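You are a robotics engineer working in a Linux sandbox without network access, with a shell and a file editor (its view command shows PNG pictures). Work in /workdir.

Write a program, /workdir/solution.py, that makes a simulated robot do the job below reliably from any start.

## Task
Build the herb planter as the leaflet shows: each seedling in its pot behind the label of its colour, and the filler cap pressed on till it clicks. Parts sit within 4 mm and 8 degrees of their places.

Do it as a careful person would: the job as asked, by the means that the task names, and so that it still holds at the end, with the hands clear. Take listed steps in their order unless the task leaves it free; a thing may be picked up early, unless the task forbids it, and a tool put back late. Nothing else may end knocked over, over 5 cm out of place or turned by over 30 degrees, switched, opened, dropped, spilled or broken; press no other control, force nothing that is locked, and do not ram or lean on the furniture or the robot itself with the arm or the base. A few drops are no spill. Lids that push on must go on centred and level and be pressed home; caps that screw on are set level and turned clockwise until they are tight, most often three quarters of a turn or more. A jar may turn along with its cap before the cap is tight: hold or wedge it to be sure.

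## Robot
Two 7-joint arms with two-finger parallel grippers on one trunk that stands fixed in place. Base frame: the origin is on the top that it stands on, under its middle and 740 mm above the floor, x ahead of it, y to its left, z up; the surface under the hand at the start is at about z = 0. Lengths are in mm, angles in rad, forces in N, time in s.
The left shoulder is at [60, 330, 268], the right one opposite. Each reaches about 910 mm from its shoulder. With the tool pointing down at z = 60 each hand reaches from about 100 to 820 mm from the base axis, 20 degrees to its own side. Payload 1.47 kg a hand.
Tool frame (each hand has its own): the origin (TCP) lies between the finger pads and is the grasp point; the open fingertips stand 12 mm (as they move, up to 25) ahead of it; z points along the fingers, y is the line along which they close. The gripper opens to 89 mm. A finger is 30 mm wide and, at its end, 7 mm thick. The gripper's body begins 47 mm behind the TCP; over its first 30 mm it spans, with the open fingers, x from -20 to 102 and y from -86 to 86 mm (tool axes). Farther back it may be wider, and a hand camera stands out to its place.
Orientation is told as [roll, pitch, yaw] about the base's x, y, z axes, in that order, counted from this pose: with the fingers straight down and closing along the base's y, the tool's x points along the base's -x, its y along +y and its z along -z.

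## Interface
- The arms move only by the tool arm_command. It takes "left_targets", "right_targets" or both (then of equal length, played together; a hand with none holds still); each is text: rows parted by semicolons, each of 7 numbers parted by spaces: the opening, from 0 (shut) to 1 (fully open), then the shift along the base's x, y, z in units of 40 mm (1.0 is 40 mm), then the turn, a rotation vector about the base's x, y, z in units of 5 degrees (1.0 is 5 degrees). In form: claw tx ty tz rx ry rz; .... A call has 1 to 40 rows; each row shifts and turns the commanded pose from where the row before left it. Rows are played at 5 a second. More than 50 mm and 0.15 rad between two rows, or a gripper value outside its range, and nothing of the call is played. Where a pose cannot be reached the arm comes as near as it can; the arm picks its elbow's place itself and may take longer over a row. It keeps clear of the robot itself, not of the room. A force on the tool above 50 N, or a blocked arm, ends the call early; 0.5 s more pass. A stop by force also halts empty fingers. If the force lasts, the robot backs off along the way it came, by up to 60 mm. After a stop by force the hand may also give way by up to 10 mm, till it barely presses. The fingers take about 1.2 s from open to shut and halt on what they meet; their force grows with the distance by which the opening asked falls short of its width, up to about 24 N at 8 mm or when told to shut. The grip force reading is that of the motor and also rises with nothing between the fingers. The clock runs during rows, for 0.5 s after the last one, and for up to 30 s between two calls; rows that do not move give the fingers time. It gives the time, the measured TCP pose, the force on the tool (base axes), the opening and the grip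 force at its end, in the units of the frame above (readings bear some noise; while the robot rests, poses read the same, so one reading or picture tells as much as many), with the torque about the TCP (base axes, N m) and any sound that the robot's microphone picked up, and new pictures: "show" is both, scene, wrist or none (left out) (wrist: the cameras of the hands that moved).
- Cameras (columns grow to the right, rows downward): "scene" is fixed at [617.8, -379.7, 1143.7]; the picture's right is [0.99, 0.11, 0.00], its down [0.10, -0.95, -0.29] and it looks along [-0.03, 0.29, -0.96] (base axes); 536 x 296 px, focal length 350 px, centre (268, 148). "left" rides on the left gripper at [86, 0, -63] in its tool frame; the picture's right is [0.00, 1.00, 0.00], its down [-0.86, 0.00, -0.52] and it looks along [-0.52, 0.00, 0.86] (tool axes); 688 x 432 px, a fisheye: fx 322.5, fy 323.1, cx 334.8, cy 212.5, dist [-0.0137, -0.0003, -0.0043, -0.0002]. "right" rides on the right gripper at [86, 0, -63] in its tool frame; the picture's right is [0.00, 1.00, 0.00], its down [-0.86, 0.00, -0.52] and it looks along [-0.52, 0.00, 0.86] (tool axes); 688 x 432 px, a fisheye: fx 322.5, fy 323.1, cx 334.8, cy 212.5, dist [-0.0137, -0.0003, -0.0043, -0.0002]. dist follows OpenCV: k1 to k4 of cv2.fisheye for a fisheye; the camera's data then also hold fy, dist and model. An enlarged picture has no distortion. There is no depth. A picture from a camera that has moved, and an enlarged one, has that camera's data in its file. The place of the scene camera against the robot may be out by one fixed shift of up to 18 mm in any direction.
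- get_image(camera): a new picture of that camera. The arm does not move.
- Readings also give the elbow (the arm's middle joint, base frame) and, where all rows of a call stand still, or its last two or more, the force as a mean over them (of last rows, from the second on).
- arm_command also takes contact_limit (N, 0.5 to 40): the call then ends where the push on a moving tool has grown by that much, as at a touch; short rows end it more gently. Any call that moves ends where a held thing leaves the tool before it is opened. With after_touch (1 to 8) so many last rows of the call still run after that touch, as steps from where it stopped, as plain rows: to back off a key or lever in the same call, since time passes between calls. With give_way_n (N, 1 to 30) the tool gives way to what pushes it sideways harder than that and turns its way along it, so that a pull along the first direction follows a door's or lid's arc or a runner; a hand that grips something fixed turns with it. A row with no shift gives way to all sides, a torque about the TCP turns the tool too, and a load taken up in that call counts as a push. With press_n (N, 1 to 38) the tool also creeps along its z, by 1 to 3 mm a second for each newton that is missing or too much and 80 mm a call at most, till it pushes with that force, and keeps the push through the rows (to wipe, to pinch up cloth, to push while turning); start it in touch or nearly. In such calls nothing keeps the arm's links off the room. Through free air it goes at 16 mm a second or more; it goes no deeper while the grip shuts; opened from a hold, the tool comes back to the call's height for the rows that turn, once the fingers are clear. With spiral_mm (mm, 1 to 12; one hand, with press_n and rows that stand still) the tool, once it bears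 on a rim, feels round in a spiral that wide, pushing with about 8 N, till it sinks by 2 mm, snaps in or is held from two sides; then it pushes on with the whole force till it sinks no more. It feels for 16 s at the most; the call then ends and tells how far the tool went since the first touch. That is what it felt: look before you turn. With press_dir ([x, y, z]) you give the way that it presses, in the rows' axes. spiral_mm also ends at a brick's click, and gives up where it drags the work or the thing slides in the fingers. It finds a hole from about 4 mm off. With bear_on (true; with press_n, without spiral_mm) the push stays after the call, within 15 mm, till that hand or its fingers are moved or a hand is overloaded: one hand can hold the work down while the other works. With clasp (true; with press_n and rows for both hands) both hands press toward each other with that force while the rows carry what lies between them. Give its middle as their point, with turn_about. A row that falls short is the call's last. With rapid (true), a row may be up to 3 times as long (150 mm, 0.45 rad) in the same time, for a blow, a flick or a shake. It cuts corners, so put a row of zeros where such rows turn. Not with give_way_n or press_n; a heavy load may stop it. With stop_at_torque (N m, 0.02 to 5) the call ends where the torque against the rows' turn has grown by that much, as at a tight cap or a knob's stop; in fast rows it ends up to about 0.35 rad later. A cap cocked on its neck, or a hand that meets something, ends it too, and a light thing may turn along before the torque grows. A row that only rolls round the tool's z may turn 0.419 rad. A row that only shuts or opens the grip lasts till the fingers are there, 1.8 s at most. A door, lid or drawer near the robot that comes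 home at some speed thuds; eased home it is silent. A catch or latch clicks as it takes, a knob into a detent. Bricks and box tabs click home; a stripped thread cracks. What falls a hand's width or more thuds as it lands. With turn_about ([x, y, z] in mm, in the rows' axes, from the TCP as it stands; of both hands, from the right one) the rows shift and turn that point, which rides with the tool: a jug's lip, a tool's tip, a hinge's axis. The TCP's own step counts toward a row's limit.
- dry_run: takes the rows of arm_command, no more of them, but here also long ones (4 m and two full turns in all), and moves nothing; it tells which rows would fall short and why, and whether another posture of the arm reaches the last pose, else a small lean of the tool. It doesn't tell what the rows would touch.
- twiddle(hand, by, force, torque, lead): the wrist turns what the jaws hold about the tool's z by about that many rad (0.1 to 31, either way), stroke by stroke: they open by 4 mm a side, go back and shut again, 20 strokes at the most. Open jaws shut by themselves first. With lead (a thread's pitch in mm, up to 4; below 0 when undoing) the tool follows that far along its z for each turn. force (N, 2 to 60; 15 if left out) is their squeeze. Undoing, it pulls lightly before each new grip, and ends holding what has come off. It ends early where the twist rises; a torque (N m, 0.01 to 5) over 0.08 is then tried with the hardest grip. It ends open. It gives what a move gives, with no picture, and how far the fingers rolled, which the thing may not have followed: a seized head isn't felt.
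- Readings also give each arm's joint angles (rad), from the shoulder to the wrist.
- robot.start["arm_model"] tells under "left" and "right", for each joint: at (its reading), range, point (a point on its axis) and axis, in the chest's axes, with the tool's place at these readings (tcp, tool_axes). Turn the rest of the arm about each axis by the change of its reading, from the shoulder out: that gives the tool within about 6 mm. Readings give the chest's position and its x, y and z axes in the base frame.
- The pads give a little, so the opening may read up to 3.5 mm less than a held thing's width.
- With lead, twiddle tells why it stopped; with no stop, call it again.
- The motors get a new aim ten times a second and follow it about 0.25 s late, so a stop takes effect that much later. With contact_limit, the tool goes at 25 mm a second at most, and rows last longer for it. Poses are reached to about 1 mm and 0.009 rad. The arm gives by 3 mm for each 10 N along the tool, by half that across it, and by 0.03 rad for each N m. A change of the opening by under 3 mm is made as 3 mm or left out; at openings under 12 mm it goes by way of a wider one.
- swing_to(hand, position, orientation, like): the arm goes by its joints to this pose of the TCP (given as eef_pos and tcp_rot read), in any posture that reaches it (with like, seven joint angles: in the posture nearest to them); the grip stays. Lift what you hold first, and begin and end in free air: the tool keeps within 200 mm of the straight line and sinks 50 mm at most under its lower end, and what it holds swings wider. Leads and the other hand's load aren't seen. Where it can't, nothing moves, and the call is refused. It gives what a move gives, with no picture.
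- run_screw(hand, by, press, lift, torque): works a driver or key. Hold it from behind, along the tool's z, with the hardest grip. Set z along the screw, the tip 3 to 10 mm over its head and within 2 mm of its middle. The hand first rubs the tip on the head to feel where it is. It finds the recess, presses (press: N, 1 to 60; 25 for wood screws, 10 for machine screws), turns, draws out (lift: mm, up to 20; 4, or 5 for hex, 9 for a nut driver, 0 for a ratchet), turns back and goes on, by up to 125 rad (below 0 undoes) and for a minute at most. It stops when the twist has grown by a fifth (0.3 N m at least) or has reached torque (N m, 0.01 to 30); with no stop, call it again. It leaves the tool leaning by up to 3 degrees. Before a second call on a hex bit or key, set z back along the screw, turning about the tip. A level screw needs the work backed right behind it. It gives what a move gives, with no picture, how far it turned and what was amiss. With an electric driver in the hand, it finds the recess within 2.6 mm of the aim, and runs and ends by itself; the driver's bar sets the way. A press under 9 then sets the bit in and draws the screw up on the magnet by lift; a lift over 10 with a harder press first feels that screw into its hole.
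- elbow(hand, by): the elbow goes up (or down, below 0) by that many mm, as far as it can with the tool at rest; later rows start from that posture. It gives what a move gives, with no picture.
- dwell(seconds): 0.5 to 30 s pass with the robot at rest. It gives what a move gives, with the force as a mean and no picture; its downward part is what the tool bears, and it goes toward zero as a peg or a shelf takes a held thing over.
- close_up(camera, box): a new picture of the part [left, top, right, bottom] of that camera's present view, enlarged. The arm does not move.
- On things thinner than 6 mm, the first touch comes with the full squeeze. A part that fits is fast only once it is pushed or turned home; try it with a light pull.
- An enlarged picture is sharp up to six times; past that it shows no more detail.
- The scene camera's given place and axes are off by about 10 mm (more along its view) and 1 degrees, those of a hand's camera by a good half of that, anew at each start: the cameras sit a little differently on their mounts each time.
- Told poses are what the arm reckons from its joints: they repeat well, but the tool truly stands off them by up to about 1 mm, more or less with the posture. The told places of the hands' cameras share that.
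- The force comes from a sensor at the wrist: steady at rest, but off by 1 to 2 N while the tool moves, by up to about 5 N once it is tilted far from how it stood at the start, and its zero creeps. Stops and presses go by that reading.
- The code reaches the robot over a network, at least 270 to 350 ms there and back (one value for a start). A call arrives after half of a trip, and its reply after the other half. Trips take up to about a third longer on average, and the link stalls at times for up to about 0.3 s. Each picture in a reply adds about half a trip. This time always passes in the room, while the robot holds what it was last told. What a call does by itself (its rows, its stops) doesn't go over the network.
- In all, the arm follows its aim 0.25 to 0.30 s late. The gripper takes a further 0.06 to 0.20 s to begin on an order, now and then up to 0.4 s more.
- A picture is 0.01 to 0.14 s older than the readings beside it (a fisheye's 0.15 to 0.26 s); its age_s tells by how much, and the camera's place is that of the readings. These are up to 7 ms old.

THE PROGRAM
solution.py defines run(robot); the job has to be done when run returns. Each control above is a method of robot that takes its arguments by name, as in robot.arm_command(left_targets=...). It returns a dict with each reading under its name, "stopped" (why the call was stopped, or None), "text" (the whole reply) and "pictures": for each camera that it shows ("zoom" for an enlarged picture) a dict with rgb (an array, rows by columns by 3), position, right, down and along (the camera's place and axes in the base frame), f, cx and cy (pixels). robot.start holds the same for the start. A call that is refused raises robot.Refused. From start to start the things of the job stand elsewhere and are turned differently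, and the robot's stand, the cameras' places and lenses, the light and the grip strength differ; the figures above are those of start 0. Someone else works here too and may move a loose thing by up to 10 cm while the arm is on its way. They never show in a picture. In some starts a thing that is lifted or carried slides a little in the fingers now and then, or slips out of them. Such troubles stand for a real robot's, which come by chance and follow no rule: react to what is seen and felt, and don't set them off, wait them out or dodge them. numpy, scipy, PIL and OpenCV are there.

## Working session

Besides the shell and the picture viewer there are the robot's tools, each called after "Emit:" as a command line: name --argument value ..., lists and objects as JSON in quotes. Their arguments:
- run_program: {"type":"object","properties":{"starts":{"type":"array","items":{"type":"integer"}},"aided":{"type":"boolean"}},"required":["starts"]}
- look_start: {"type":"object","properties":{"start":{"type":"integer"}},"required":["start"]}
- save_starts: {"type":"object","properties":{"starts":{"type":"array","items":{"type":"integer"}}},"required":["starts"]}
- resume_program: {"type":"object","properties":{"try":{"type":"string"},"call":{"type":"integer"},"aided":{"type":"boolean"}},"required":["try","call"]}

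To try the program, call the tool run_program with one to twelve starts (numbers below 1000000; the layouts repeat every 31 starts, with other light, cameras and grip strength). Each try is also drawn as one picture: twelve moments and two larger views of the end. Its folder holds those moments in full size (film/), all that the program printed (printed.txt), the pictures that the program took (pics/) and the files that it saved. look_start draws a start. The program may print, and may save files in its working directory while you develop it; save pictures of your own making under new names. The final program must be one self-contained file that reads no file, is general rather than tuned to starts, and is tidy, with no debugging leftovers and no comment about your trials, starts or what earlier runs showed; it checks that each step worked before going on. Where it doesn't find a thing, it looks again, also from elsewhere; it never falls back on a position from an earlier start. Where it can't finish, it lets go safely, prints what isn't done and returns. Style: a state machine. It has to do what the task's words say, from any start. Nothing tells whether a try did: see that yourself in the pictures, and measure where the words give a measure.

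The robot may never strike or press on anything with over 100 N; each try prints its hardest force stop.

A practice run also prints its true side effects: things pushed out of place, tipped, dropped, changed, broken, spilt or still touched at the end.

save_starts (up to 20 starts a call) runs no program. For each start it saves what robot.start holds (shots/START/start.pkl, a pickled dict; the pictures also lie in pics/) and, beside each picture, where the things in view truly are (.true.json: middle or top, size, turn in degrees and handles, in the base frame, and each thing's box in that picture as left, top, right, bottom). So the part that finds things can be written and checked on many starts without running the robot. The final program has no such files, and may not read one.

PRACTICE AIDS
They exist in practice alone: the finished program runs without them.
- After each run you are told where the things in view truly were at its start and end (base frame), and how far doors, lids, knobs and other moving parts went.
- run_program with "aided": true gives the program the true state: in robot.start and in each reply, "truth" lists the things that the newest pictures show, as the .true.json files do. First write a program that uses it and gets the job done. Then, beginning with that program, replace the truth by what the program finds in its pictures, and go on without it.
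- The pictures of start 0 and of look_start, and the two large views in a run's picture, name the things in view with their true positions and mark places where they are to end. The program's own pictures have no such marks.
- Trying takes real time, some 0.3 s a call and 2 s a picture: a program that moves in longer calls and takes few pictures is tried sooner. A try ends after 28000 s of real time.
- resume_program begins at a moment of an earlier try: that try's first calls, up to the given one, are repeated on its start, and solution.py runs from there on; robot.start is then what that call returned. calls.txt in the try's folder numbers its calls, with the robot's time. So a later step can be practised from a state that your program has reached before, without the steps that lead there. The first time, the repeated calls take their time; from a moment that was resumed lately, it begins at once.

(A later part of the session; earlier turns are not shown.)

```bash
cd /workdir/dev && cat src/40_view.py src/50_room.py
```

```text
# ---------------------------------------------------------------------------------------------------- pictures

EDGE_BLURS = (1.0, 2.5, 6.0)
STRAY = 0.005  # what it counts against a pose to lie one spread from the guess


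class View:
    """One picture of a wrist camera."""

    def __init__(self, arm, picture, load=None):
        self.arm, self.rgb, self.opening, self.load = arm, picture['rgb'], arm.width, load
        self.focal, self.centre = np.array([picture['f'], picture['fy']]), np.array([picture['cx'], picture['cy']])
        self.lens = np.r_[picture['dist'][::-1], 1]
        axes = Rotation.from_matrix(np.array([picture['right'], picture['down'], picture['along']]).T).as_matrix()
        self.told = frame(picture['position'], axes)
        self.tool = self.told @ inv(CAMERA_MOUNT)

    @property
    def camera(self):
        return self.told @ self.arm.mount_error

    def forget(self):
        """Drops what was worked out before the camera was calibrated."""
        for name in ('clear', 'beyond_load', 'colours', 'edge_maps'):
            self.__dict__.pop(name, None)

    @property
    def eye(self):
        return self.camera[:3, 3]

    def project(self, points):
        camera = self.camera
        local = (points - camera[:3, 3]) @ camera[:3, :3]
        radius = np.hypot(local[..., 0], local[..., 1]) + 1e-9
        angle = np.minimum(np.arctan2(radius, local[..., 2]), 1.5)
        return local[..., :2] * (angle * np.polyval(self.lens, angle ** 2) / radius)[..., None] * self.focal + self.centre

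    def point_at(self, pixel, height):
        """Where the ray through a pixel comes down to this height."""
        offset = (pixel - self.centre) / self.focal
        radius = angle = norm(offset) + 1e-9
        for _ in range(5):
            angle = radius / np.polyval(self.lens, angle ** 2)
        ray = self.camera[:3, :3] @ np.r_[np.sin(angle) * offset / radius, np.cos(angle)]
        return self.eye + ray * (height - self.eye[2]) / min(ray[2], -0.05)

    def scale_at(self, point):
        """Pixels for each millimetre."""
        return self.focal[0] / norm(point - self.eye)

    def read(self, image, pixels):
        index = np.clip(pixels + 0.5, 0, np.array(image.shape[1::-1]) - 1).astype(int)
        return image[index[..., 1], index[..., 0]]

    @cached_property
    def clear(self):
        """The pixels that show the room, not the lens's rim or the fingers."""
        mask = np.zeros(self.rgb.shape[:2], np.uint8)
        cv2.circle(mask, tuple(self.centre.astype(int).tolist()), int(self.focal[0] * 1.02), 1, -1)
        for piece in finger_pieces(self.opening):
            cv2.fillConvexPoly(mask, self.hull(carried(self.tool, piece)), 0)
        return cv2.erode(mask, np.ones((7, 7), np.uint8), borderValue=0)

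    @cached_property
    def beyond_load(self):
        """The clear pixels that the held part doesn't cover."""
        mask = self.clear.copy()
        if self.load is not None:
            cv2.fillConvexPoly(mask, self.hull(carried(self.tool, self.load)), 0)
        return cv2.erode(mask, np.ones((3, 3), np.uint8))

    def hull(self, points):
        return cv2.convexHull(self.project(points).round().astype(np.int32))

    @cached_property
    def colours(self):
        """For each colour, how well each pixel agrees with it (0 to 1)."""
        balanced = np.clip(cv2.GaussianBlur(self.rgb, (0, 0), 0.7) * self.arm.white_balance / 255, 0, 1)
        hue, saturation, value = cv2.split(cv2.cvtColor(balanced.astype(np.float32), cv2.COLOR_RGB2HSV))

        def within(values, low, high, softness):
            return np.clip(0.5 + np.minimum(values - low, high - values) / softness, 0, 1)

        maps = {}
        for name, (hues, saturations, values) in COLOURS.items():
            middle, half = np.mean(hues), np.ptp(hues) / 2
            agrees = within(abs((hue - middle + 180) % 360 - 180), -9, half + 9 * (half >= 180), 6)
            for channel, (low, high) in ((saturation, saturations), (value, values)):
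                agrees = agrees * within(channel, low - (low == 0), high + (high == 1), 0.08)
            maps[name] = (agrees * self.clear).astype(np.float32)
        maps['yellow'][self.rgb[..., 0] > 249] *= 0.45  # glaring wood looks yellow too
        return maps

    @cached_property
    def edge_maps(self):
        """Thin edges as vectors of twice their normal's angle, blurred by each of EDGE_BLURS."""
        image = cv2.GaussianBlur(self.rgb.astype(np.float32), (0, 0), 0.8)
        dx, dy = cv2.Sobel(image, -1, 1, 0), cv2.Sobel(image, -1, 0, 1)
        thin = cv2.Canny((4 * dx).astype(np.int16), (4 * dy).astype(np.int16), 40, 70, L2gradient=True) > 0
        xx, yy, xy = (dx * dx).sum(2), (dy * dy).sum(2), (dx * dy).sum(2)
        vectors = np.dstack([xx - yy, 2 * xy]) * (thin * self.clear / (xx + yy + 1500))[..., None]
        maps = [cv2.GaussianBlur(vectors.astype(np.float32), (0, 0), blur) * blur * 2.5 for blur in EDGE_BLURS]
        return [m / np.maximum(1, norm(m, axis=2, keepdims=True)) for m in maps]

    def blobs(self, colour):
        """Middle and area (of the convex hull, in pixels) of each patch of that colour."""
        mask = ((self.colours[colour] > 0.5) & (self.beyond_load > 0)).astype(np.uint8)
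        mask = cv2.morphologyEx(mask, cv2.MORPH_CLOSE, np.ones((3, 3), np.uint8))
        for contour in cv2.findContours(mask, cv2.RETR_EXTERNAL, cv2.CHAIN_APPROX_SIMPLE)[0]:
            moments = cv2.moments(cv2.convexHull(contour))
            if moments['m00'] > 12:
                yield np.array([moments['m10'], moments['m01']]) / moments['m00'], moments['m00']


class Outline:
    """The edges and colours that a view should show of a shape that is near this pose."""

    def __init__(self, view, shape, pose, visible):
        self.view = view
        self.scale = view.scale_at(carried(pose, [shape.size * (0, 0, 0.5)])[0])
        eye = carried(inv(pose), [view.eye])[0]
        edges = shape.edges(eye)
        edges = edges[~shape.hides(edges[:, :3], eye)]
        seen = visible(view, carried(pose, edges[:, :3]))
        self.share = seen.mean() if len(seen) else 0.0
        self.points = edges[seen, :3]
        along = (view.project(carried(pose, self.points + 0.1 * edges[seen, 3:]))
                 - view.project(carried(pose, self.points))) * 10
        self.lengths = np.minimum(norm(along, axis=1) * shape.edge_step, 4) + 1e-9
        angle = np.arctan2(along[:, 0], -along[:, 1])
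        self.normals, self.doubled = np.c_[np.cos(angle), np.sin(angle)], np.c_[np.cos(2 * angle), np.sin(2 * angle)]
        self.weight = self.lengths.sum()
        self.skin = {}
        for colour, points in shape.skin.items():
            points = points[~shape.hides(points, eye)]
            points = points[visible(view, carried(pose, points))]
            if len(points) > 8:
                self.skin[colour] = points
        self.targets = self.trust = None

    def edge_score(self, poses, level=0):
        vectors = self.view.read(self.view.edge_maps[level], self.view.project(carried(poses, self.points)))
        return (vectors * self.doubled).sum(-1) @ self.lengths / self.weight

    def colour_score(self, poses):
        scores = [self.view.read(self.view.colours[colour], self.view.project(carried(poses, points))).mean(-1)
                  for colour, points in self.skin.items()]
        return np.prod(scores, axis=0) ** (1 / len(scores)) if scores else 0.0

    def snap(self, pose, gate):
        """Finds for each edge point the picture's edge that lies across from it, within about gate pixels."""
        offsets = np.arange(-int(5 * gate + 4), int(5 * gate + 5)) / 2
        pixels = self.view.project(carried(pose, self.points))
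        across = pixels[:, None] + self.normals[:, None] * offsets[:, None]
        image, sideways = self.view.rgb.astype(np.float32), self.normals[:, None, ::-1] * (-1, 1)
        profile = sum(cv2.remap(image, (across + k * sideways).astype(np.float32), None, cv2.INTER_CUBIC)
                      for k in (-1, 0, 1)) / 3
        strength = 2 * norm(gaussian_filter1d(profile, 1.6, axis=1, order=1, mode='nearest'), axis=2)
        before, here, after = strength[:, :-2], strength[:, 1:-1], strength[:, 2:]
        peaks = (here > before) & (here >= after) & (here > 2)
        merit = peaks * np.sqrt(here) * np.exp(-0.5 * (offsets[1:-1] / gate) ** 2)
        best = np.arange(len(merit)), merit.argmax(axis=1)
        fine = (before - after)[best] / np.minimum((before + after - 2 * here)[best], -1e-9) / 4
        offset = offsets[1:-1][best[1]] + np.clip(fine, -0.5, 0.5)
        self.targets = pixels + self.normals * offset[:, None]
        trust = peaks[best] * np.minimum(here[best] / 15, 1) * self.lengths / 25 / (1 + (offset / gate) ** 2)
        self.trust = np.sqrt(trust) / max(0.4, 0.15 * self.scale)

    def misses(self, pose):
        """How far the edge points lie from the edges found for them, weighted by trust."""
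        return ((self.view.project(carried(pose, self.points)) - self.targets) * self.normals).sum(1) * self.trust


@dataclass
class Match:
    """A pose of a part, and how well edges and colours agree with it (0 to 1)."""
    pose: np.ndarray
    edges: float = 0.0
    colours: float = 0.0
    doubt: float = 0.0

    @property
    def score(self):
        return 0.7 * self.edges + 0.3 * self.colours - self.doubt

    @property
    def good(self):
        return self.edges > 0.3 and self.colours > 0.35


def outlines_of(shape, pose, views, visible):
    outlines = [Outline(view, shape, pose, visible) for view in views]
    return [outline for outline in outlines if outline.share > 0.2 and len(outline.points) > 15]


def agreement(outlines, poses, level=0):
    """Edge and colour scores over all outlines; little to be seen gives a low score."""
    total = sum(outline.weight for outline in outlines) + 10
    return (sum(outline.weight * outline.edge_score(poses, level) for outline in outlines) / total,
            sum(outline.weight * outline.colour_score(poses) for outline in outlines) / total)


def fit(shape, guess, spread, views, visible, axes=np.eye(3), trusted=True):
    """The pose near the guess that agrees best with the views.

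    spread tells how far the guess may be off: shifts along the axes and turns about them.
    """
    middle = carried(guess, [shape.size * (0, 0, 0.5)])[0]
    spread, chance = np.array(spread, float), np.random.default_rng(0)

    def poses_at(x):
        poses = np.tile(guess, (len(x), 1, 1))
        turns = Rotation.from_rotvec(x[:, 3:] * spread[3:] @ axes.T, degrees=True).as_matrix()
        poses[:, :3, :3] = turns @ guess[:3, :3]
        poses[:, :3, 3] = turns @ (guess[:3, 3] - middle) + middle + x[:, :3] * spread[:3] @ axes.T
        return poses

    def sample():
        x, scatter, outlines = np.zeros(6), np.eye(6), []
        lever = spread * np.r_[1, 1, 1, [np.radians(norm(shape.size) / 4)] * 3]
        for attempt in range(9):
            if attempt % 3 == 0:
                outlines = outlines_of(shape, poses_at(x[None])[0], views, visible)
            pixels = np.sqrt(np.diag(scatter) @ lever ** 2 / 3) * max([outline.scale for outline in outlines], default=0)
            if pixels < 0.8:
                break
            trials = np.vstack([x, chance.multivariate_normal(x, scatter, 150)])
            edges, colours = agreement(outlines, poses_at(trials), np.searchsorted((2.5, 7), pixels))
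            best = trials[np.argsort(STRAY * (trials ** 2).sum(1) - edges - 0.6 * colours)[:12]]
            x, scatter = best.mean(0), 0.8 * np.cov(best.T) + 0.2 * scatter
        return x

    def settle(x):
        outlines = []
        for attempt, gate in enumerate((2.5, 2.0, 1.5, 1.2, 1.0, 0.8, 0.8)):
            pose = poses_at(x[None])[0]
            if attempt % 3 == 0:
                outlines = outlines_of(shape, pose, views, visible)
            for outline in outlines:
                outline.snap(pose, gate)
            x = improve(lambda y: np.concatenate([y] + [o.misses(poses_at(y[None])[0]) for o in outlines]), x)
        pose = poses_at(x[None])[0]
        return Match(pose, *agreement(outlines, pose), STRAY * x @ x)

    starts = [np.zeros(6)] * trusted + [sample()]
    return max(map(settle, starts), key=lambda match: match.score)


def white_balance(pixels):
    """The gains that make these pixels grey, leaving out dark and glaring ones."""
    pixels = pixels[(pixels.min(axis=1) > 140) & (pixels.max(axis=1) < 246)].astype(float)
    return 1 / np.median(pixels / pixels.mean(axis=1, keepdims=True), axis=0) if len(pixels) > 30 else np.ones(3)


def improve(residuals, x):
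    """One Gauss-Newton step."""
    here = residuals(x)
    slopes = np.array([residuals(x + 1e-4 * unit) - here for unit in np.eye(len(x))]).T / 1e-4
    return x - np.linalg.lstsq(slopes, here, rcond=None)[0]


def calibrate(arm, shape, views, poses, visible):
    """Finds how the camera truly sits on its mount from views of one part, with the pose that each of them gave."""
    outlines = [Outline(view, shape, pose, visible) for view, pose in zip(views, poses)]
    for outline, pose in zip(outlines, poses):
        outline.snap(pose, 1.0)
    mount_error, x = arm.mount_error, np.zeros(12)

    def apply(y):
        arm.mount_error = mount_error @ shift(*y[:3]) @ spin(*y[3:6])
        return poses[-1] @ shift(*y[6:9]) @ spin(*y[9:])

    def residuals(y):
        pose = apply(y)
        return np.concatenate([y[:3] / 4, y[3:6] / 0.5] + [outline.misses(pose) for outline in outlines])

    for gate in (None, None, 1.5, 1.0, 0.8):
        for outline in outlines if gate else ():
            outline.snap(apply(x), gate)
        x = improve(residuals, x)
    pose = apply(x)
    return Match(pose, *agreement(outlines, pose))


# ---------------------------------------------------------------------------------------------------- the room

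MAP_CORNER, MAP_SIZE = np.array([-100, -560]), (1050, 1000)  # the area within the arms' reach, in cells of 1 mm
BOARD_TOP, TALL = 10.0, 330.0


class Heights:
    """How high things stand over each place of the table."""

    def __init__(self, grid):
        self.grid = grid

    @staticmethod
    def cells(points):
        index = np.clip(points[..., :2] - MAP_CORNER, 0, np.array(MAP_SIZE) - 1).astype(int)
        return index[..., 0], index[..., 1]

    def grown(self, margin):
        disc = cv2.getStructuringElement(cv2.MORPH_ELLIPSE, (2 * margin + 1,) * 2)
        return Heights(cv2.dilate(self.grid, disc))

    def gaps(self, points):
        """How far each point is above what stands under it."""
        return points[..., 2] - self.grid[self.cells(points)]


@dataclass(eq=False)
class Part:
    kind: Kind
    pose: np.ndarray
    score: float = 1.0
    placed: bool = False

    @property
    def middle(self):
        return carried(self.pose, [self.kind.shape.size * (0, 0, 0.5)])[0]

    @property
    def lowest(self):
        return carried(self.pose, self.kind.shape.bulk(3000))[:, 2].min()

    def overlaps(self, other):
        return norm(self.middle - other.middle) < 0.7 * self.kind.shape.size[:2].max()


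def beside_fingers(view, points):
    return view.read(view.clear, view.project(points)) > 0


def in_the_open(view, points):
    return view.read(view.beyond_load, view.project(points)) > 0


class Room:
    """What the pictures have shown of the table and the parts on it."""

    def __init__(self, arms):
        self.parts = []
        self.fixed = np.zeros(MAP_SIZE, np.float32)
        for place, radius in [((0, 0), 45)] + [(arm.shoulder[:2], 55) for arm in arms]:
            cv2.circle(self.fixed, tuple(int(c) for c in (place - MAP_CORNER)[::-1]), radius, TALL, -1)

    def of_kind(self, kind):
        return [part for part in self.parts if part.kind is kind]

    def heights(self, without=None, glass=True):
        grid = self.fixed.copy()
        for part in self.parts:
            if part is not without:
                surface = part.kind.shape.surface
                points = carried(part.pose, surface[glass | (surface[:, 3] >= OPAQUE), :3])
                np.maximum.at(grid, Heights.cells(points), points[:, 2].astype(np.float32))
        return Heights(grid)

    def sight(self, without=None):
        """A test of which points a view can show, with the other parts standing in the way."""
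        heights, steps = self.heights(without, glass=False), np.arange(2.0, 130, 2.5)[:, None]

        def visible(view, points):
            rays = (view.eye - points) / norm(view.eye - points, axis=1, keepdims=True)
            marched = points[:, None] + rays[:, None] * steps
            hidden = (heights.gaps(marched) < -1) & (heights.grid[Heights.cells(marched)] > 0)
            return in_the_open(view, points) & ~hidden.any(axis=1)

        return visible

    @staticmethod
    def ground_picture(views, measure, cell):
        """The mean over the views of some measure of their pixels, laid on the table's plane."""
        x, y = np.indices(np.array(MAP_SIZE) // cell) * cell + MAP_CORNER[:, None, None]
        ground, total, weights = np.dstack([x, y, 0 * x]), 0, 1e-6
        for view in views:
            pixels = view.project(ground)
            weight = view.read(view.clear, pixels) * np.maximum(view.eye[2] / norm(ground - view.eye, axis=2) - 0.4, 0)
            total, weights = total + weight * view.read(measure(view), pixels), weights + weight
        return total / weights

    def find_mat(self, views, cell=3):
        """The pose of the green work mat, or None."""
        mask = (self.ground_picture(views, lambda view: view.colours['mat'], cell) > 0.5).astype(np.uint8)
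        cells = np.argwhere(cv2.morphologyEx(mask, cv2.MORPH_OPEN, np.ones((9, 9), np.uint8)))
        if len(cells) * cell ** 2 < 150 ** 2:
            return None
        middle, sides, yaw = cv2.minAreaRect((cells * cell + MAP_CORNER).astype(np.float32))
        return shift(*middle) @ spin(z=(yaw + 90 * (sides[0] < sides[1]) + 90) % 180 - 90)

    def find_stand(self, views, mat, cell=5):
        """Marks large pale things, such as the leaflet's stand, as tall; wood and board are warmer in colour."""
        def paleness(view):
            balanced = cv2.GaussianBlur(view.rgb, (0, 0), 1.5) * view.arm.white_balance
            return 1 - (balanced[..., 0] - balanced[..., 2]) / np.maximum(balanced.max(axis=2), 1)

        mask = (self.ground_picture(views, paleness, cell) > 0.885).astype(np.uint8)
        mask = cv2.morphologyEx(mask, cv2.MORPH_OPEN, np.ones((3, 3), np.uint8))
        known = [mat[:2, 3]] + [part.middle[:2] for part in self.parts]
        for contour in cv2.findContours(mask, cv2.RETR_EXTERNAL, cv2.CHAIN_APPROX_SIMPLE)[0]:
            hull = cv2.convexHull(contour) * cell
            outside = [cv2.pointPolygonTest(hull, (place - MAP_CORNER)[::-1].tolist(), False) < 0 for place in known]
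            if cv2.contourArea(hull) > 200 ** 2 and all(outside):
                cv2.fillConvexPoly(self.fixed, hull, TALL)

    def supports(self, spot):
        """The heights on which a loose part may rest here: table or board, and the top of any large part."""
        tops = [carried(part.pose, [(0, 0, DECK_TOP)])[0, 2] for part in self.parts if part.kind.name == 'deck'
                and (abs(carried(inv(part.pose), [spot])[0, :2]) < part.kind.shape.size[:2] / 2 + 60).all()]
        return [BOARD_TOP / 2] + tops

    def identify(self, kind, view, pixel, area, views, visible):
        """The best match for a part of this kind that shows as this patch of its colour."""
        mark, guesses = kind.shape.skin[kind.mark], []
        for support in self.supports(view.point_at(pixel, 40)):
            for rest in kind.rests:
                anchor = carried(rest.pose, mark).mean(axis=0)
                pose = shift(*view.point_at(pixel, support + anchor[2]) - anchor) @ rest.pose
                if 0.2 < area / (cv2.contourArea(view.hull(carried(pose, mark))) + 1) < 2.0:
                    outlines = outlines_of(kind.shape, pose, [view], in_the_open)
                    if outlines:
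                        edges, colours = agreement(outlines, pose, 1)
                        guesses.append((edges + colours / 2 - 3 * rest.doubt, pose, rest))
        best = Match(np.eye(4))
        for promise, pose, rest in sorted(guesses, key=lambda guess: -guess[0])[:4]:
            if promise < 0.12:
                break
            match = fit(kind.shape, pose, rest.spread, best_views(kind.shape, pose, views, visible, view), visible,
                        trusted=False)
            match.doubt = rest.doubt
            best = max(best, match, key=lambda m: m.score)
            if best.score < 0.2:
                break
        return best

    def explains(self, view, pixel, colour, parts):
        """Whether one of these parts shows that colour at this pixel."""
        hulls = [view.hull(carried(part.pose, part.kind.shape.skin[colour]))
                 for part in parts if colour in part.kind.shape.skin]
        return any(cv2.pointPolygonTest(hull, pixel.tolist(), True) > -3 for hull in hulls)

    def search(self, kind, views):
        """Adds to the map the parts of this kind that it lacks and that these views show."""
        missing = kind.count - len(self.of_kind(kind))
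        visible, found = self.sight() if missing else None, []
        for view in views:
            for pixel, area in view.blobs(kind.mark):
                sure = [part for part in found if part.score > 0.52]
                spot = view.point_at(pixel, 30)
                within = (spot[:2] > MAP_CORNER + 90).all() and (spot[:2] < MAP_CORNER + MAP_SIZE - 50).all()
                if len(sure) >= missing or not within or self.explains(view, pixel, kind.mark, self.parts + sure):
                    continue
                match = self.identify(kind, view, pixel, area, views, visible)
                part = Part(kind, match.pose, match.score)
                rivals = [other for other in found if other.overlaps(part)]
                if match.good and self.has_room_for(part) and all(other.score < part.score for other in rivals):
                    found = [other for other in found if other not in rivals] + [part]
        self.parts += sorted(found, key=lambda part: -part.score)[:missing]
        note('search', kind.name, missing, [(p.middle.round(), round(tilt_of(p.pose)), round(p.score, 2)) for p in found]) if missing else 0

    def has_room_for(self, part):
        taken = any(other.overlaps(part) for other in self.of_kind(part.kind))
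        return not taken and self.fixed[Heights.cells(part.middle)] < TALL

    def mark_holder(self, part):
        """Notes the holder that a label or the gauge stands in."""
        cv2.circle(self.fixed, tuple(int(c) for c in (part.pose[:2, 3] - MAP_CORNER)[::-1]), 9, BOARD_TOP + 16, -1)

    def measure(self, part, views, spread):
        visible = self.sight(without=part)
        return fit(part.kind.shape, part.pose, spread, views, visible)

    def move(self, part, pose):
        """Updates a part's pose; the parts of the planter move together."""
        change = pose @ inv(part.pose)
        for other in self.parts:
            if other is part or (part.placed and other.placed):
                other.pose = change @ other.pose

    def refresh(self, view, but=None):
        """Looks anew for the loose parts that this view should show, but doesn't."""
        for part in [part for part in self.parts if not part.placed and part is not but]:
            outline = Outline(view, part.kind.shape, part.pose, in_the_open)
            if outline.share < 0.7 or outline.scale < 0.8 or self.shows(outline, part):
                continue
            outline = Outline(view, part.kind.shape, part.pose, self.sight(without=part))
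            if outline.share > 0.7 and part.kind.mark in outline.skin and not self.shows(outline, part):
                note('gone', part.kind.name, part.middle.round(), outline.edge_score(part.pose, 1), outline.colour_score(part.pose))
                self.parts.remove(part)
                self.search(part.kind, [view])

    @staticmethod
    def shows(outline, part):
        return outline.edge_score(part.pose, 1) + outline.colour_score(part.pose) > 0.5


def best_views(shape, pose, views, visible, first=None, count=3):
    """The few views that show most of a shape at this pose."""
    def worth(view):
        points = carried(pose, shape.bulk(60) + (0, 0, 1))
        return np.inf if view is first else visible(view, points).mean() ** 2 * view.scale_at(points[0])

    return sorted(views, key=worth, reverse=True)[:count]
```

```bash
cd /workdir/dev && cat src/60_plan.py
```

```text
# ---------------------------------------------------------------------------------------------------- planning

CLEARANCE = 14.0        # between what moves and what it passes
FREE_LEVEL = 105.0      # an empty hand crosses the table above all loose parts
CARRY_LEVEL = 36.0      # a load passes above the board and its holders
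LOOK_HEIGHT = 85.0


@dataclass
class Plan:
    """How a part is to be moved: the tool's pose in the part's frame, and the part's pose at the end."""
    arm: Arm
    grip: Grip
    hold: np.ndarray
    goal: np.ndarray
    cost: float


class Planner:
    """Chooses grips and ways for one arm among all things but the part that it handles."""

    def __init__(self, arm, room, part=None):
        self.arm, self.part = arm, part
        self.heights = room.heights(without=part)
        self.tight, self.loose = self.heights.grown(2), self.heights.grown(8)
        low = Heights(np.where(self.heights.grid < TALL, self.heights.grid, 0)).grown(int(CLEARANCE))
        self.wide = Heights(np.maximum(low.grid, self.tight.grid))

    def rise(self, tool, hand, ground):
        """How far the hand must be raised from this pose to stand clear."""
        points = carried(tool, hand)
        return max(0.0, 1 - self.tight.gaps(points).min(), ground + 1 - points[:, 2].min())

    def stance(self, tool, hand, ground, allowance):
        """What speaks against this pose of the hand; infinite where it can't be taken."""
        cost = self.arm.strain(tool)
        rise = self.rise(tool, hand, ground) if cost < np.inf else np.inf
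        if rise > allowance:
            return np.inf
        crowding = (self.loose.gaps(carried(tool, hand)) + rise < 0).sum()
        sight = np.linspace(carried(tool, [(12, 0, 45)])[0], (tool @ CAMERA_MOUNT)[:3, 3], 30)[8:] + (0, 0, 20)
        blind = self.heights.gaps(sight).min() < 0
        return cost + rise / 5 + min(crowding / 30, 2) + 2 * blind + 12 * abs(tool[2, 1])

    def plans(self, goals, drop):
        """All ways to bring the part to one of these poses, the best first; it may be let go that far above it."""
        part, found = self.part, []
        turns = [spin(z=turn) for turn in part.kind.turns]
        for grip in part.kind.grips:
            hand = hand_points(grip.width, grip.wide)
            ends = [(goal @ turn, Part(part.kind, goal).lowest) for goal in goals for turn in turns]
            ends = [(self.stance(end @ grip.pose, hand, min(ground, BOARD_TOP), drop), end) for end, ground in ends]
            ends = [(cost, end) for cost, end in ends if cost < np.inf]
            for turn in turns if ends else ():
                take = part.pose @ turn @ grip.pose
                cost = grip.cost + self.stance(take, hand, min(part.lowest, BOARD_TOP), 2.5)
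                if cost < np.inf:
                    cost, end = min(((cost + more + norm(turn_between(take, end @ grip.pose)) / 200, end)
                                     for more, end in ends), key=lambda option: option[0])
                    found.append(Plan(self.arm, grip, turn @ grip.pose, end @ inv(turn), cost))
        return sorted(found, key=lambda plan: plan.cost)

    def first_feasible(self, plans):
        """The first of these plans that the arm itself finds within its reach."""
        for plan in plans[:30]:
            take, leave = self.part.pose @ plan.hold, plan.goal @ plan.hold
            above = shift(z=LOOK_HEIGHT) @ take
            load = carried(inv(plan.hold), self.part.kind.shape.bulk(1500))
            way = self.route(self.arm.pose, above, plan.grip.wide) + [take]
            if self.arm.can_follow(way + self.route(take, leave, plan.grip.width, load)):
                return plan
        return None

    def route(self, start, goal, opening, load=None):
        """Poses from start to goal: straight up, across as low as is safe, and straight down."""
        track = self.arm.track(start, goal)
        moving = hand_points(opening) if load is None else np.vstack([hand_points(opening), load])
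        level = FREE_LEVEL if load is None else CARRY_LEVEL
        needed = []
        for pose in track:
            points = carried(pose, moving)
            needed.append(pose[2, 3] + max(0, CLEARANCE - self.wide.gaps(points).min(), level - points[:, 2].min()))
        apart = abs(np.subtract.outer(*[np.arange(len(track))] * 2))
        levels = (np.array(needed) - 18 * np.maximum(apart - 1, 0)).max(axis=1)
        way = [shift(z=z - pose[2, 3]) @ pose for z, pose in zip(levels, track)]
        return [way[0], *way, way[-1], goal]
```

```bash
cd /workdir/dev && cat src/70_job.py harness.py
```

```text
# ---------------------------------------------------------------------------------------------------- the job

SURVEY = [((430, -270, 0), 350, 180, -20), ((640, -40, 0), 340, 110, -8), ((660, -20, 0), 330, 215, -22),
          ((430, -60, 0), 430, 270, -31), ((170, 100, 0), 340, 215, -5), ((170, -130, 0), 340, 180, -5)]
SLIDE_SPREAD = (2, 0.3, 3, 0.5, 4, 0.5)
PRESS_FORCES = (10, 18, 26, 33, 38, 38, 38)
MOST_TRIES = 7


class Stuck(Exception):
    """The job can't go on."""


class Job:
    """The state machine. Each state is a method that gives the next one."""

    def __init__(self, robot):
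        self.robot = robot
        self.right, self.left = Arm(robot, 'right'), Arm(robot, 'left')
        self.arm = self.right
        self.room = Room((self.right, self.left))
        self.kinds = catalogue()
        self.steps = leaflet(self.kinds)
        self.views = []
        self.mat = None             # where the planter is built
        self.spots = []             # flat places from which a part has been taken
        self.step = self.part = self.plan = None
        self.seating = False        # whether the plan leads to the part's seat, or only to a better place for it
        self.in_hand = None         # the held part's pose in the tool frame
        self.shown = None           # that pose as the camera sees it,
        self.clarity = 0.0          # and how well the part's edges showed there
        self.attempts = 0
        self.clicked = False

    def run(self):
        state = self.prepare
        while state:
            note('>', state.__name__)
            try:
                state = state()
            except (Stuck, self.robot.Refused) as reason:
                print(f'Cannot go on: {reason}')
                state = None if state in (self.let_go, self.leave) else self.let_go
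        self.report()

    # ------------------------------------------------------------------------------------------------ helpers

    @property
    def load(self):
        return None if self.in_hand is None else carried(self.in_hand, self.part.kind.shape.bulk(1500))

    def planner(self):
        return Planner(self.arm, self.room, None if self.in_hand is None else self.part)

    def look(self):
        view = View(self.arm, self.arm.picture(), self.load)
        self.views, self.arm.pose = self.views[-11:] + [view], view.tool
        return view

    def travel(self, goal):
        """Moves the hand over the things on the table; tells whether it got there."""
        way = self.planner().route(self.arm.pose, goal, self.arm.asked, self.load)
        stopped = self.arm.follow(way + [goal])
        note('travel', goal[:3, 3], 'top', max(p[2, 3] for p in way), 'off', distance(self.arm.pose, goal), stopped, self.arm.reading[self.arm.side + '_elbow']) if stopped or distance(self.arm.pose, goal) > 2 or self.arm.reading[self.arm.side + '_elbow'][2] < 400 else 0
        return not stopped and distance(self.arm.pose, goal) < 6

    def look_from(self, target, reach, yaw, lean):
        """A picture of the target from that side, or None if the hand can't get there."""
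        pose, planner = aimed_at(target, reach, yaw, lean), self.planner()
        moving = hand_points(FULL_OPENING) if self.load is None else np.vstack([hand_points(self.arm.asked), self.load])
        if self.arm.strain(pose) > 3 or planner.wide.gaps(carried(pose, moving)).min() < CLEARANCE:
            return None
        if not self.arm.can_follow(planner.route(self.arm.pose, pose, self.arm.asked, self.load)):
            return None
        self.travel(pose)
        return self.look()

    def look_around(self, target, reach):
        """Pictures of the target from several sides, one after the other."""
        for yaw, lean in ((180, 0), (100, -5), (260, -5), (140, -28), (220, -28), (60, 15), (300, 15), (20, 0)):
            view = self.look_from(target, reach, yaw, lean)
            if view:
                yield view

    def park(self, arm):
        side = np.sign(arm.shoulder[1])
        arm.swing_to(tool_pose(arm.shoulder * (1, 1, 0) + (250, 60 * side, 330), 180 + 12 * side))

    def use(self, arm):
        """Hands the work over to this arm."""
        if arm is not self.arm:
            self.arm.follow([shift(z=max(0, 220 - self.arm.pose[2, 3])) @ self.arm.pose])
            self.park(self.arm)
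            self.arm = arm

    def carrier(self):
        return self.room.of_kind(self.step.carrier)[0]

    def seat(self):
        """Where the part of this step belongs. Seedling and cloche go where their pot truly stands."""
        if self.step.carrier is None:
            return self.site()
        seat = self.carrier().pose @ self.step.seat
        for pot in self.room.of_kind(self.kinds['pot']):
            offset = pot.middle[:2] - seat[:2, 3]
            if pot.placed and pot is not self.part and norm(offset) < 3:
                seat = shift(*np.clip(offset, -0.8, 0.8)) @ seat
        return seat

    def site(self):
        """The place nearest the mat's middle where the trough has room."""
        heights = self.room.heights(without=self.part).grown(15)
        foot = self.kinds['trough'].shape.bulk(4000)
        places = sorted(((x, y) for x in range(-70, 71, 10) for y in range(-40, 41, 10)), key=norm)
        for place in places:
            if heights.gaps(carried(self.mat @ shift(*place), foot)).min() >= 0:
                return self.mat @ shift(*place)
        raise Stuck('there is no room for the trough on the mat')

    def find_again(self, part, views):
        """Looks for a part of the planter that isn't where the map has it."""
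        others = self.room.parts
        self.room.parts = [other for other in others if not other.placed]
        self.room.search(part.kind, views)
        found, self.room.parts = self.room.of_kind(part.kind), others
        if found:
            poses = [found[0].pose @ spin(z=turn) for turn in part.kind.turns]
            self.room.move(part, min(poses, key=lambda pose: norm(turn_between(pose, part.pose))))
        return bool(found)

    def follow_planter(self, part, view):
        """Measures the trough or the deck anew; tells whether the view shows it."""
        match = self.room.measure(part, [view], (2, 2, 1, 0.4, 0.4, 0.7))
        note('planter', pr(match.pose), 'E%.2f C%.2f' % (match.edges, match.colours))
        if match.edges > 0.35:
            self.room.move(part, match.pose)
        return match.edges > 0.35 or self.find_again(part, [view])

    def measure_in_hand(self, view):
        """Follows the part if it has slid in the fingers; tells whether it is there at all."""
        shape, expected = self.part.kind.shape, view.tool @ self.shown
        best = still = Match(expected, *agreement(outlines_of(shape, expected, [view], beside_fingers), expected))
        for widen in (1, 3.5):
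            if best.edges < self.clarity - 0.08:
                match = fit(shape, expected, np.multiply(SLIDE_SPREAD, widen), [view], beside_fingers, view.tool[:3, :3])
                best = max(best, match, key=lambda m: m.score)
        slide = inv(view.tool) @ best.pose @ inv(self.shown)
        note('in hand', 'still E%.2f C%.2f' % (still.edges, still.colours), 'best E%.2f C%.2f' % (best.edges, best.colours), pr(slide), 'w', self.arm.width, self.arm.reading[self.arm.side + '_grip_force'], truth_in_hand(self, view))
        if best.good and best.score > still.score + 0.08:
            note('SLID')
            self.in_hand, self.shown, self.clarity = slide @ self.in_hand, slide @ self.shown, best.edges
        return best.good or (self.plan.grip.shut == 0 and abs(self.arm.width - self.plan.grip.width) < 4)

    def descend(self, depth, limit, slow):
        """Goes straight down, the last stretch slowly, till something is touched; gives how far it still had to go."""
        start, quick = self.arm.pose, max(0.0, depth - slow)
        middle, end = shift(z=-quick) @ start, shift(z=-depth) @ start
        rows = (self.arm.rows([start, middle], 5) if quick else []) + self.arm.rows([middle, end], 2)
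        stopped = self.arm.play(rows, contact_limit=limit)
        note('descend', round(depth, 1), 'left', round(self.arm.pose[2, 3] - end[2, 3], 1), 'F', self.arm.force, (stopped or '')[:70], self.arm.reading.get('heard'))
        return self.arm.pose[2, 3] - end[2, 3]

    def rise(self, height):
        goal = shift(z=height) @ self.arm.pose
        return self.arm.follow([goal, goal], 15)

    # ------------------------------------------------------------------------------------------------ getting ready

    def prepare(self):
        self.park(self.left)
        self.right.swing_to(tool_pose(self.right.shoulder * (1, 1, 0) + (340, 100, 320), 195))
        self.right.set_opening(FULL_OPENING)
        return self.survey

    def survey(self):
        """Pictures of the whole table; they give the deck, the mat and the leaflet's stand."""
        views = [view for view in (self.look_from(*sight) for sight in SURVEY) if view]
        self.balance_white(views)
        deck = self.kinds['deck']
        self.room.search(deck, views)
        more = (view for target, *_ in SURVEY for view in self.look_around(target, 330))
        while (mat := self.room.find_mat(self.views)) is None or not self.room.of_kind(deck):
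            if next(more, None) is None:
                raise Stuck('the deck or the mat is not to be seen')
            self.room.search(deck, self.views[-2:])
        self.mat = mat
        self.room.find_stand(self.views, mat)
        return self.calibrate

    def balance_white(self, views):
        """A first guess at the camera's colour cast, from the palest things in view."""
        pixels = np.vstack([view.rgb[::4, ::4].reshape(-1, 3) for view in views]).astype(float)
        for limit in (0.14, 0.08, 0.05):
            balanced = pixels * self.arm.white_balance
            self.arm.white_balance = white_balance(pixels[np.ptp(balanced, axis=1) < limit * balanced.max(axis=1)])

    def calibrate(self):
        """Views the deck from all round, to learn how the camera sits on its mount and what it makes of white."""
        deck, shape = self.room.of_kind(self.kinds['deck'])[0], self.kinds['deck'].shape
        first = len([view for view in self.views if view.arm is self.arm])
        views = self.views[-first:] if first else []
        for reach in (225, 330):
            for view in self.look_around(deck.middle, reach) if len(views) < first + 4 else ():
                views.append(view)
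                if len(views) == first + 5:
                    break
        if not first:
            self.balance_white(views)
        visible = self.room.sight(without=deck)
        matches = [fit(shape, deck.pose, (7, 7, 7, 1, 1, 2), [view], visible) for view in views]
        seen = [(view, match.pose) for view, match in zip(views, matches)
                if match.edges > 0.42 and Outline(view, shape, match.pose, visible).share > 0.45]
        note('calibration views', [round(m.edges, 2) for m in matches], len(seen))
        if len(seen) < 5 - deck.placed or matches[-1].edges < 0.3:
            self.attempts += 1
            if self.attempts > 3 or not self.find_again(deck, views[-2:]):
                raise Stuck('the camera cannot be calibrated on the deck')
            return self.calibrate
        match = calibrate(self.arm, shape, *zip(*seen), visible)
        white = [view.read(view.rgb, view.project(carried(match.pose, points))) for view, pose in seen
                 for points in Outline(view, shape, pose, visible).skin.values()]
        self.arm.white_balance, self.arm.calibrated = white_balance(np.vstack(white)), True
        note('calibrated', pr(match.pose), round(match.edges, 2), 'mount', pr(self.arm.mount_error), self.arm.white_balance)
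        for view in self.views:
            view.forget()
        if deck.placed:
            return self.choose
        deck.pose = match.pose
        return self.map_parts

    def map_parts(self):
        for kind in self.kinds.values():
            self.room.search(kind, self.views)
        for part in self.room.parts:
            if part.kind.name.endswith(('label', 'gauge')) and tilt_of(part.pose) < 12:
                self.room.mark_holder(part)
        return self.choose

    # ------------------------------------------------------------------------------------------------ taking a part

    def choose(self):
        """Picks the leaflet's next step, a part for it and a way to bring it there."""
        self.step = next((step for step in self.steps if step.part is None), None)
        if self.step is None:
            return self.inspect if self.clicked else self.press
        self.step.tries += 1
        if self.step.tries > MOST_TRIES:
            raise Stuck(f'the {self.step.kind.name} will not go into its place')
        if any(len(self.room.of_kind(kind)) < kind.count for kind in self.kinds.values()):
            self.search()
        loose = [part for part in self.room.of_kind(self.step.kind) if not part.placed]
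        if not loose:
            raise Stuck(f'no {self.step.kind.name} is to be seen')
        self.use(self.right)
        options = []
        for self.part in loose:
            planner = Planner(self.right, self.room, self.part)
            options.append((planner, planner.plans([self.seat()], np.clip(self.step.depth - 4, 0, 9))))
        for planner, plans in sorted(options, key=lambda option: option[1][0].cost if option[1] else np.inf):
            self.part, self.plan, self.seating = planner.part, planner.first_feasible(plans), True
            if self.plan:
                note('plan', self.part.kind.name, self.part.middle.round(), 'cost %.1f' % self.plan.cost, 'w', self.plan.grip.width, 'take', pr(self.part.pose @ self.plan.hold @ HAND_DOWN), 'leave', pr(self.plan.goal @ self.plan.hold @ HAND_DOWN), [i for i, q in enumerate(plans) if q is self.plan], len(plans))
                return self.approach
        return self.choose_detour

    def choose_detour(self):
        """A part that can't go straight to its seat is first stood up, or laid down where it can be taken better."""
        heights = self.room.heights(without=self.part).grown(30)
        upright = [spot for spot in self.spots if heights.gaps(carried(spot, self.part.kind.shape.bulk(300))).min() > 0]
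        lying = frame((0, 0, self.part.middle[2] - self.part.lowest), self.part.pose[:3, :3])
        lying = lying @ shift(z=-self.part.kind.shape.size[2] / 2)
        as_it_lies = [spot @ shift(z=1) @ spin(z=yaw) @ lying for spot in upright for yaw in range(0, 360, 45)]
        for arm in (self.right, self.left):
            planner = Planner(arm, self.room, self.part)
            for goals in (upright, self.handy(as_it_lies, upright)):
                self.plan, self.seating = planner.first_feasible(planner.plans(goals, 2)), False
                if self.plan:
                    note('detour', arm.side, self.part.kind.name, 'cost %.1f' % self.plan.cost, 'w', self.plan.grip.width, 'take', pr(self.part.pose @ self.plan.hold @ HAND_DOWN), 'leave', pr(self.plan.goal @ self.plan.hold @ HAND_DOWN))
< truncated lines 280-282 >
...t be taken where it lies')

    def handy(self, poses, upright):
        """Of these poses of the part, the few from which the right arm can best stand it up."""
        planner, costs = Planner(self.right, self.room, self.part), []
        for pose in poses:
            planner.part = Part(self.part.kind, pose)
            costs.append(min([plan.cost for plan in planner.plans(upright[:1], 2)], default=np.inf))
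        return [poses[i] for i in np.argsort(costs)[:3] if costs[i] < np.inf]

    def search(self):
        """Looks from many sides for the parts that are missing from the map, beginning where the hand is."""
        here = self.arm.pose[:3, 3] * (1, 1, 0)
        self.arm.set_opening(FULL_OPENING)
        for target in [here] + [sight[0] for sight in SURVEY]:
            for count, view in zip(range(3), self.look_around(target, 300)):
                self.room.refresh(view)
                for kind in self.kinds.values():
                    self.room.search(kind, self.views[-1 - count:][::-1])
                if count and all(len(self.room.of_kind(kind)) == kind.count for kind in self.kinds.values()):
                    return

    def approach(self):
        """Looks at the part from above its grip and again from just over it, since it may have been moved."""
        part, plan, views = self.part, self.plan, []
        self.arm.asked = plan.grip.wide
        sway = 1.5 if tilt_of(part.pose) < 3 and part.lowest < BOARD_TOP + 4 else 3
        for close in (False, True):
            take = part.pose @ plan.hold
            top = carried(part.pose, part.kind.shape.bulk(3000))[:, 2].max()
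            over = top + 14 - carried(take, hand_points(plan.grip.wide))[:, 2].min()
            if close:
                self.arm.follow([shift(z=over) @ take] * 3, 20)
            elif not self.travel(shift(z=max(LOOK_HEIGHT, over + 50)) @ take):
                return self.choose
            views.append(self.look())
            self.room.refresh(views[-1], but=part)
            match = self.room.measure(part, views[-1:], (2.5, 2.5, 2, sway, sway, 2))
            note('look', pr(match.pose), 'E%.2f C%.2f' % (match.edges, match.colours), truth_of(part))
            if not match.good or distance(match.pose, part.pose) > 7:
                self.room.parts.remove(part)
                self.room.search(part.kind, views[-1:])
                return self.choose
            part.pose = match.pose
        part.pose = self.room.measure(part, views, (1.5, 1.5, 1.5, sway / 2, sway / 2, 1)).pose
        note('both', pr(part.pose))
        return self.grasp

    def grasp(self):
        part, grip, planner = self.part, self.plan.grip, Planner(self.arm, self.room, self.part)
        take = part.pose @ self.plan.hold
        rise = planner.rise(take, hand_points(grip.width, grip.wide), min(part.lowest, BOARD_TOP))
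        if rise > 4:
            return self.choose
        take = shift(z=rise) @ take
        self.arm.follow([shift(z=self.arm.pose[2, 3] - take[2, 3]) @ take] * 2)
        if self.descend(self.arm.pose[2, 3] - take[2, 3], 6, 0) > 2.5:
            self.rise(50)
            return self.choose
        self.arm.set_opening(grip.shut)
        note('shut', self.arm.width, self.arm.reading[self.arm.side + '_grip_force'], 'F', self.arm.force, 'off', self.arm.pose[:3, 3] - take[:3, 3])
        if abs(self.arm.width - grip.width + 1) > 4:
            self.arm.set_opening(max(grip.wide, self.arm.width + 6))
            self.rise(60)
            return self.choose
        self.arm.sounds.clear()
        view = self.look()
        slack = (inv(view.tool) @ take)[:3, 3] * (1, 0, 1)
        self.in_hand = shift(*slack) @ inv(take) @ part.pose
        squashed = np.diag([1, self.arm.width / grip.width if grip.shut else 1, 1, 1]) @ self.in_hand
        match = fit(part.kind.shape, view.tool @ squashed, (0.6, 0.5, 0.5, 0.4, 0.4, 0.4), [view], beside_fingers,
                    view.tool[:3, :3])
        self.shown, self.clarity = inv(view.tool) @ match.pose, match.edges
        note('held', pr(self.shown @ inv(squashed)), 'E%.2f C%.2f' % (match.edges, match.colours), truth_in_hand(self, view))
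        if tilt_of(part.pose) < 3 and part.lowest < BOARD_TOP + 3 and part.kind.name.endswith(('pot', 'seedling')):
            self.spots.append(frame(part.pose[:3, 3]))
        return self.lift

    def lift(self):
        load = carried(self.arm.pose, self.load)
        self.rise(max(20, CARRY_LEVEL - load[:, 2].min(), CLEARANCE - self.planner().tight.gaps(load).min()))
        view = self.look()
        if not self.measure_in_hand(view):
            return self.recover
        self.room.refresh(view, but=self.part)
        self.attempts = 0
        return self.carry

    def recover(self):
        """The part has left the fingers: it is struck off the map, to be looked for anew."""
        self.room.parts.remove(self.part)
        self.in_hand = None
        self.arm.set_opening(self.plan.grip.wide)
        self.rise(50)
        return self.choose

    # ------------------------------------------------------------------------------------------------ placing it

    def goal(self):
        """The plan's goal, kept up with the latest measure of the planter."""
        if not self.seating or self.step.carrier is None:
            return self.plan.goal
        seat = self.seat()
        return min((seat @ spin(z=turn) for turn in self.part.kind.turns),
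                   key=lambda pose: norm(turn_between(pose, self.plan.goal)))

    def carry(self):
        self.attempts += 1
        if self.attempts > 2 * MOST_TRIES:
            raise Stuck(f'the {self.part.kind.name} cannot be brought to its place')
        goal = self.goal()
        clear = CLEARANCE - self.planner().loose.gaps(carried(goal, self.part.kind.shape.bulk(1500))).min()
        hover = min(max(clear, self.step.depth * self.seating + CLEARANCE), 62)
        if self.travel(shift(z=hover) @ goal @ inv(self.in_hand)):
            return self.align
        return self.carry if self.measure_in_hand(self.look()) else self.recover

    def align(self):
        """Measures the part and the planter in one picture and corrects, till the part hangs just over its seat."""
        height = (self.step.depth if self.seating else 0) + 5
        for _ in range(4):
            view = self.look()
            if not self.measure_in_hand(view):
                return self.recover
            if self.seating and self.step.carrier and not self.follow_planter(self.carrier(), view):
                return self.find_planter
            held, wanted = view.tool @ self.in_hand, shift(z=height) @ self.goal()
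            miss, askew = wanted[:3, 3] - held[:3, 3], norm(turn_between(held, wanted))
            note('miss', miss, 'askew %.1f' % askew)
            if norm(miss[:2]) > 20:
                return self.carry
            tool = wanted @ inv(self.in_hand) if askew > 0.7 else shift(*miss) @ view.tool
            self.arm.follow([shift(z=max(0, -miss[2])) @ tool, tool, tool], 10)
            if norm(miss) < 2 and askew < 1.5:
                break
        return self.insert

    def find_planter(self):
        carrier = self.carrier()
        if not any(self.find_again(carrier, [view]) for view in self.look_around(carrier.middle, 380)):
            raise Stuck('the planter is not to be seen')
        return self.carry

    def insert(self):
        """Lowers the part till it rests, or as far as the fingers have room. On a rim it feels for the hole."""
        grip, seated = self.plan.grip, self.goal() @ inv(self.in_hand)
        early = self.planner().rise(seated, hand_points(grip.width, grip.width + 10), 0)
        level, start = seated[2, 3] + early, self.arm.pose
        heavy = self.part.kind.name == 'trough'
        self.descend(start[2, 3] - level + (0 if early else 6 if heavy else 2.5), 12 if heavy else 7, 99)
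        if self.seating and self.step.carrier:
            if self.arm.pose[2, 3] > level + 2.5 and not grip.shut:
                self.arm.push_down(8, spiral_mm=3)
                note('spiral', self.arm.pose[:3, 3] - seated[:3, 3], self.arm.force, self.arm.reading['stopped'], self.arm.reading['text'][-300:].replace('\n', ' | '))
            note('insert early %.1f short %.1f' % (early, self.arm.pose[2, 3] - level))
            if self.arm.pose[2, 3] > level + 3:
                self.rise(start[2, 3] - self.arm.pose[2, 3])
                return self.carry
        return self.release

    def release(self):
        self.part.pose, self.in_hand = self.goal(), None
        self.arm.set_opening(min(self.plan.grip.wide, self.plan.grip.width + 20))
        self.rise(LOOK_HEIGHT - 15)
        return self.check

    def check(self):
        """Sees that the part sits as it should; if not, it is taken again."""
        part, views = self.part, [self.look()]
        others = self.look_around(part.middle, 230)
        for _ in range(3):
            if self.seating and self.step.carrier:
                self.follow_planter(self.carrier(), views[-1])
            part.pose = goal = self.goal()
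            match = self.room.measure(part, views[-2:], (2, 2, 1.5, 2, 2, 2) if self.step.carrier else (3, 3, 1, 0.3, 0.3, 1))
            off, askew = distance(match.pose, goal), norm(turn_between(match.pose, goal))
            note('check', pr(inv(goal) @ match.pose), 'E%.2f C%.2f' % (match.edges, match.colours), truth_of(part))
            limits = {'trough': (12, 3), 'deck': (2.5, 1.3)}.get(part.kind.name, (3.2, 6.5))
            if match.good and (not self.seating or (off < limits[0] and askew < limits[1])):
                part.pose, part.placed = match.pose, self.seating
                if self.seating:
                    self.step.part = part
                    poses = [match.pose @ spin(z=turn) for turn in part.kind.turns]
                    part.pose = min(poses, key=lambda pose: norm(turn_between(pose, self.mat)))
                return self.choose
            views.append(next(others, views[-1]))
        if match.good:
            part.pose = match.pose
        else:
            self.room.parts.remove(part)
        return self.choose

    # ------------------------------------------------------------------------------------------------ finishing

    def press(self):
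        """Presses on the cap with shut fingers, harder by degrees, till it clicks."""
        cap = self.steps[-1].part
        self.arm.set_opening(0)
        planner, top = Planner(self.arm, self.room, cap), carried(cap.pose, [(0, 0, cap.kind.shape.size[2])])[0]
        touch = min((tool_pose(top + (0, 0, fingertip(0)), yaw) for yaw in range(0, 360, 15)),
                    key=lambda pose: planner.stance(pose, hand_points(0), 0, 0))
        if not self.travel(shift(z=8) @ touch):
            raise Stuck('the cap cannot be reached')
        self.descend(12, 3, 12)
        for force in PRESS_FORCES:
            self.clicked = any('snap' in sound or 'click' in sound for sound in self.arm.sounds)
            if not self.clicked:
                self.arm.push_down(force)
                note('press', force, self.arm.pose[:3, 3] - touch[:3, 3], self.arm.force, self.arm.sounds)
        self.rise(LOOK_HEIGHT)
        if not self.clicked:
            raise Stuck('the cap did not click')
        return self.inspect

    def inspect(self):
        return self.leave

    def let_go(self):
        """Sets down whatever is still held."""
        if self.in_hand is not None:
            self.descend(max(0, carried(self.arm.pose, self.load)[:, 2].min()), 4, 0)
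            self.arm.set_opening(self.plan.grip.wide)
            self.in_hand = None
        return self.leave

    def leave(self):
        self.rise(max(0, 230 - self.arm.pose[2, 3]))
        return None

    def report(self):
        undone = [step.kind.name for step in self.steps if step.part is None]
        if not self.clicked:
            undone.append("the cap's click")
        print('Not done: ' + ', '.join(undone) if undone else 'The herb planter is built.')


def run(robot):
    Job(robot).run()


# ---- development harness (not part of the final program)
import pickle as _pickle, traceback as _tb, time as _time
class _Proxy:
    def __init__(s, robot):
        s._r = robot; s.start = robot.start; s.Refused = robot.Refused; s.log = []; s.truth = robot.start.get('truth'); s.clock = 0
    def __getattr__(s, name):
        def call(**k):
            try: r = getattr(s._r, name)(**k)
            except s._r.Refused as e:
                s.log.append((name, k, {'refused': str(e)})); print('   refused', name, str(e)[:150]); raise
            q = dict(r)
            if q.get('pictures'):
                q['pictures'] = {c: dict(p, rgb=cv2.imencode('.png', p['rgb'])[1]) for c, p in q['pictures'].items()}
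            if r.get('truth') is not None and r.get('pictures'): s.truth = r['truth']
            s.clock = r.get('clock', s.clock)
            s.log.append((name, k, q)); return r
        return call
_run = run
def run(robot):
    import builtins
    p = _Proxy(robot); globals()['PROXY'] = p; t0 = _time.process_time()
    trace = open('trace.txt', 'w')
    def note(*a):
        builtins.print('[%3d %4.0fs p%d]' % (len(p.log), p.clock, sum(1 for l in p.log if l[2].get('pictures'))), *a, file=trace, flush=True)
    def both(*a):
        note(*a); builtins.print(*a)
    globals()['note'] = note; globals()['print'] = both
    np.set_printoptions(suppress=True, precision=2, linewidth=160)
    try: _run(p)
    except Exception: both(_tb.format_exc())
    finally:
        both('calls', len(p.log), 'clock', p.clock, 'cpu', round(_time.process_time() - t0))
        _pickle.dump((dict(robot.start), p.log), open('log.pkl', 'wb'))
def pr(T):
    return '(%.1f %.1f %.1f) r(%.1f %.1f %.1f)' % (*T[:3, 3], *Rotation.from_matrix(T[:3, :3]).as_euler('xyz', degrees=True))
_NAME = {'basil seedling':'green seedling','perilla seedling':'purple seedling','marjoram seedling':'yellow seedling','basil label':'green label','perilla label':'purple label','marjoram label':'yellow label','pot':'pot','cloche':'cloche','gauge':'gauge','cap':'cap','trough':'trough','deck':'deck'}
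def truth_of(part):
    T = [t for t in (PROXY.truth or []) if any(k in t['name'] and v == part.kind.name for k, v in _NAME.items())]
    if not T: return ''
    t = min(T, key=lambda t: norm(part.middle - t['centre'])); return 'truth %s yaw %s tilt %s' % (t['centre'], t['yaw'], t['tilt'])
def truth_in_hand(job, view):
    T = [t for t in (PROXY.truth or []) if any(k in t['name'] and v == job.part.kind.name for k, v in _NAME.items())]
    if not T: return ''
    P = view.tool @ job.in_hand; mid = carried(P, [job.part.kind.shape.size * (0, 0, 0.5)])[0]
    t = min(T, key=lambda t: norm(mid - t['centre'])); return 'TRUE-est %s tilt %s/%.0f' % (((t['centre'] - mid) @ view.tool[:3, :3]).round(1), t['tilt'], tilt_of(P))
```

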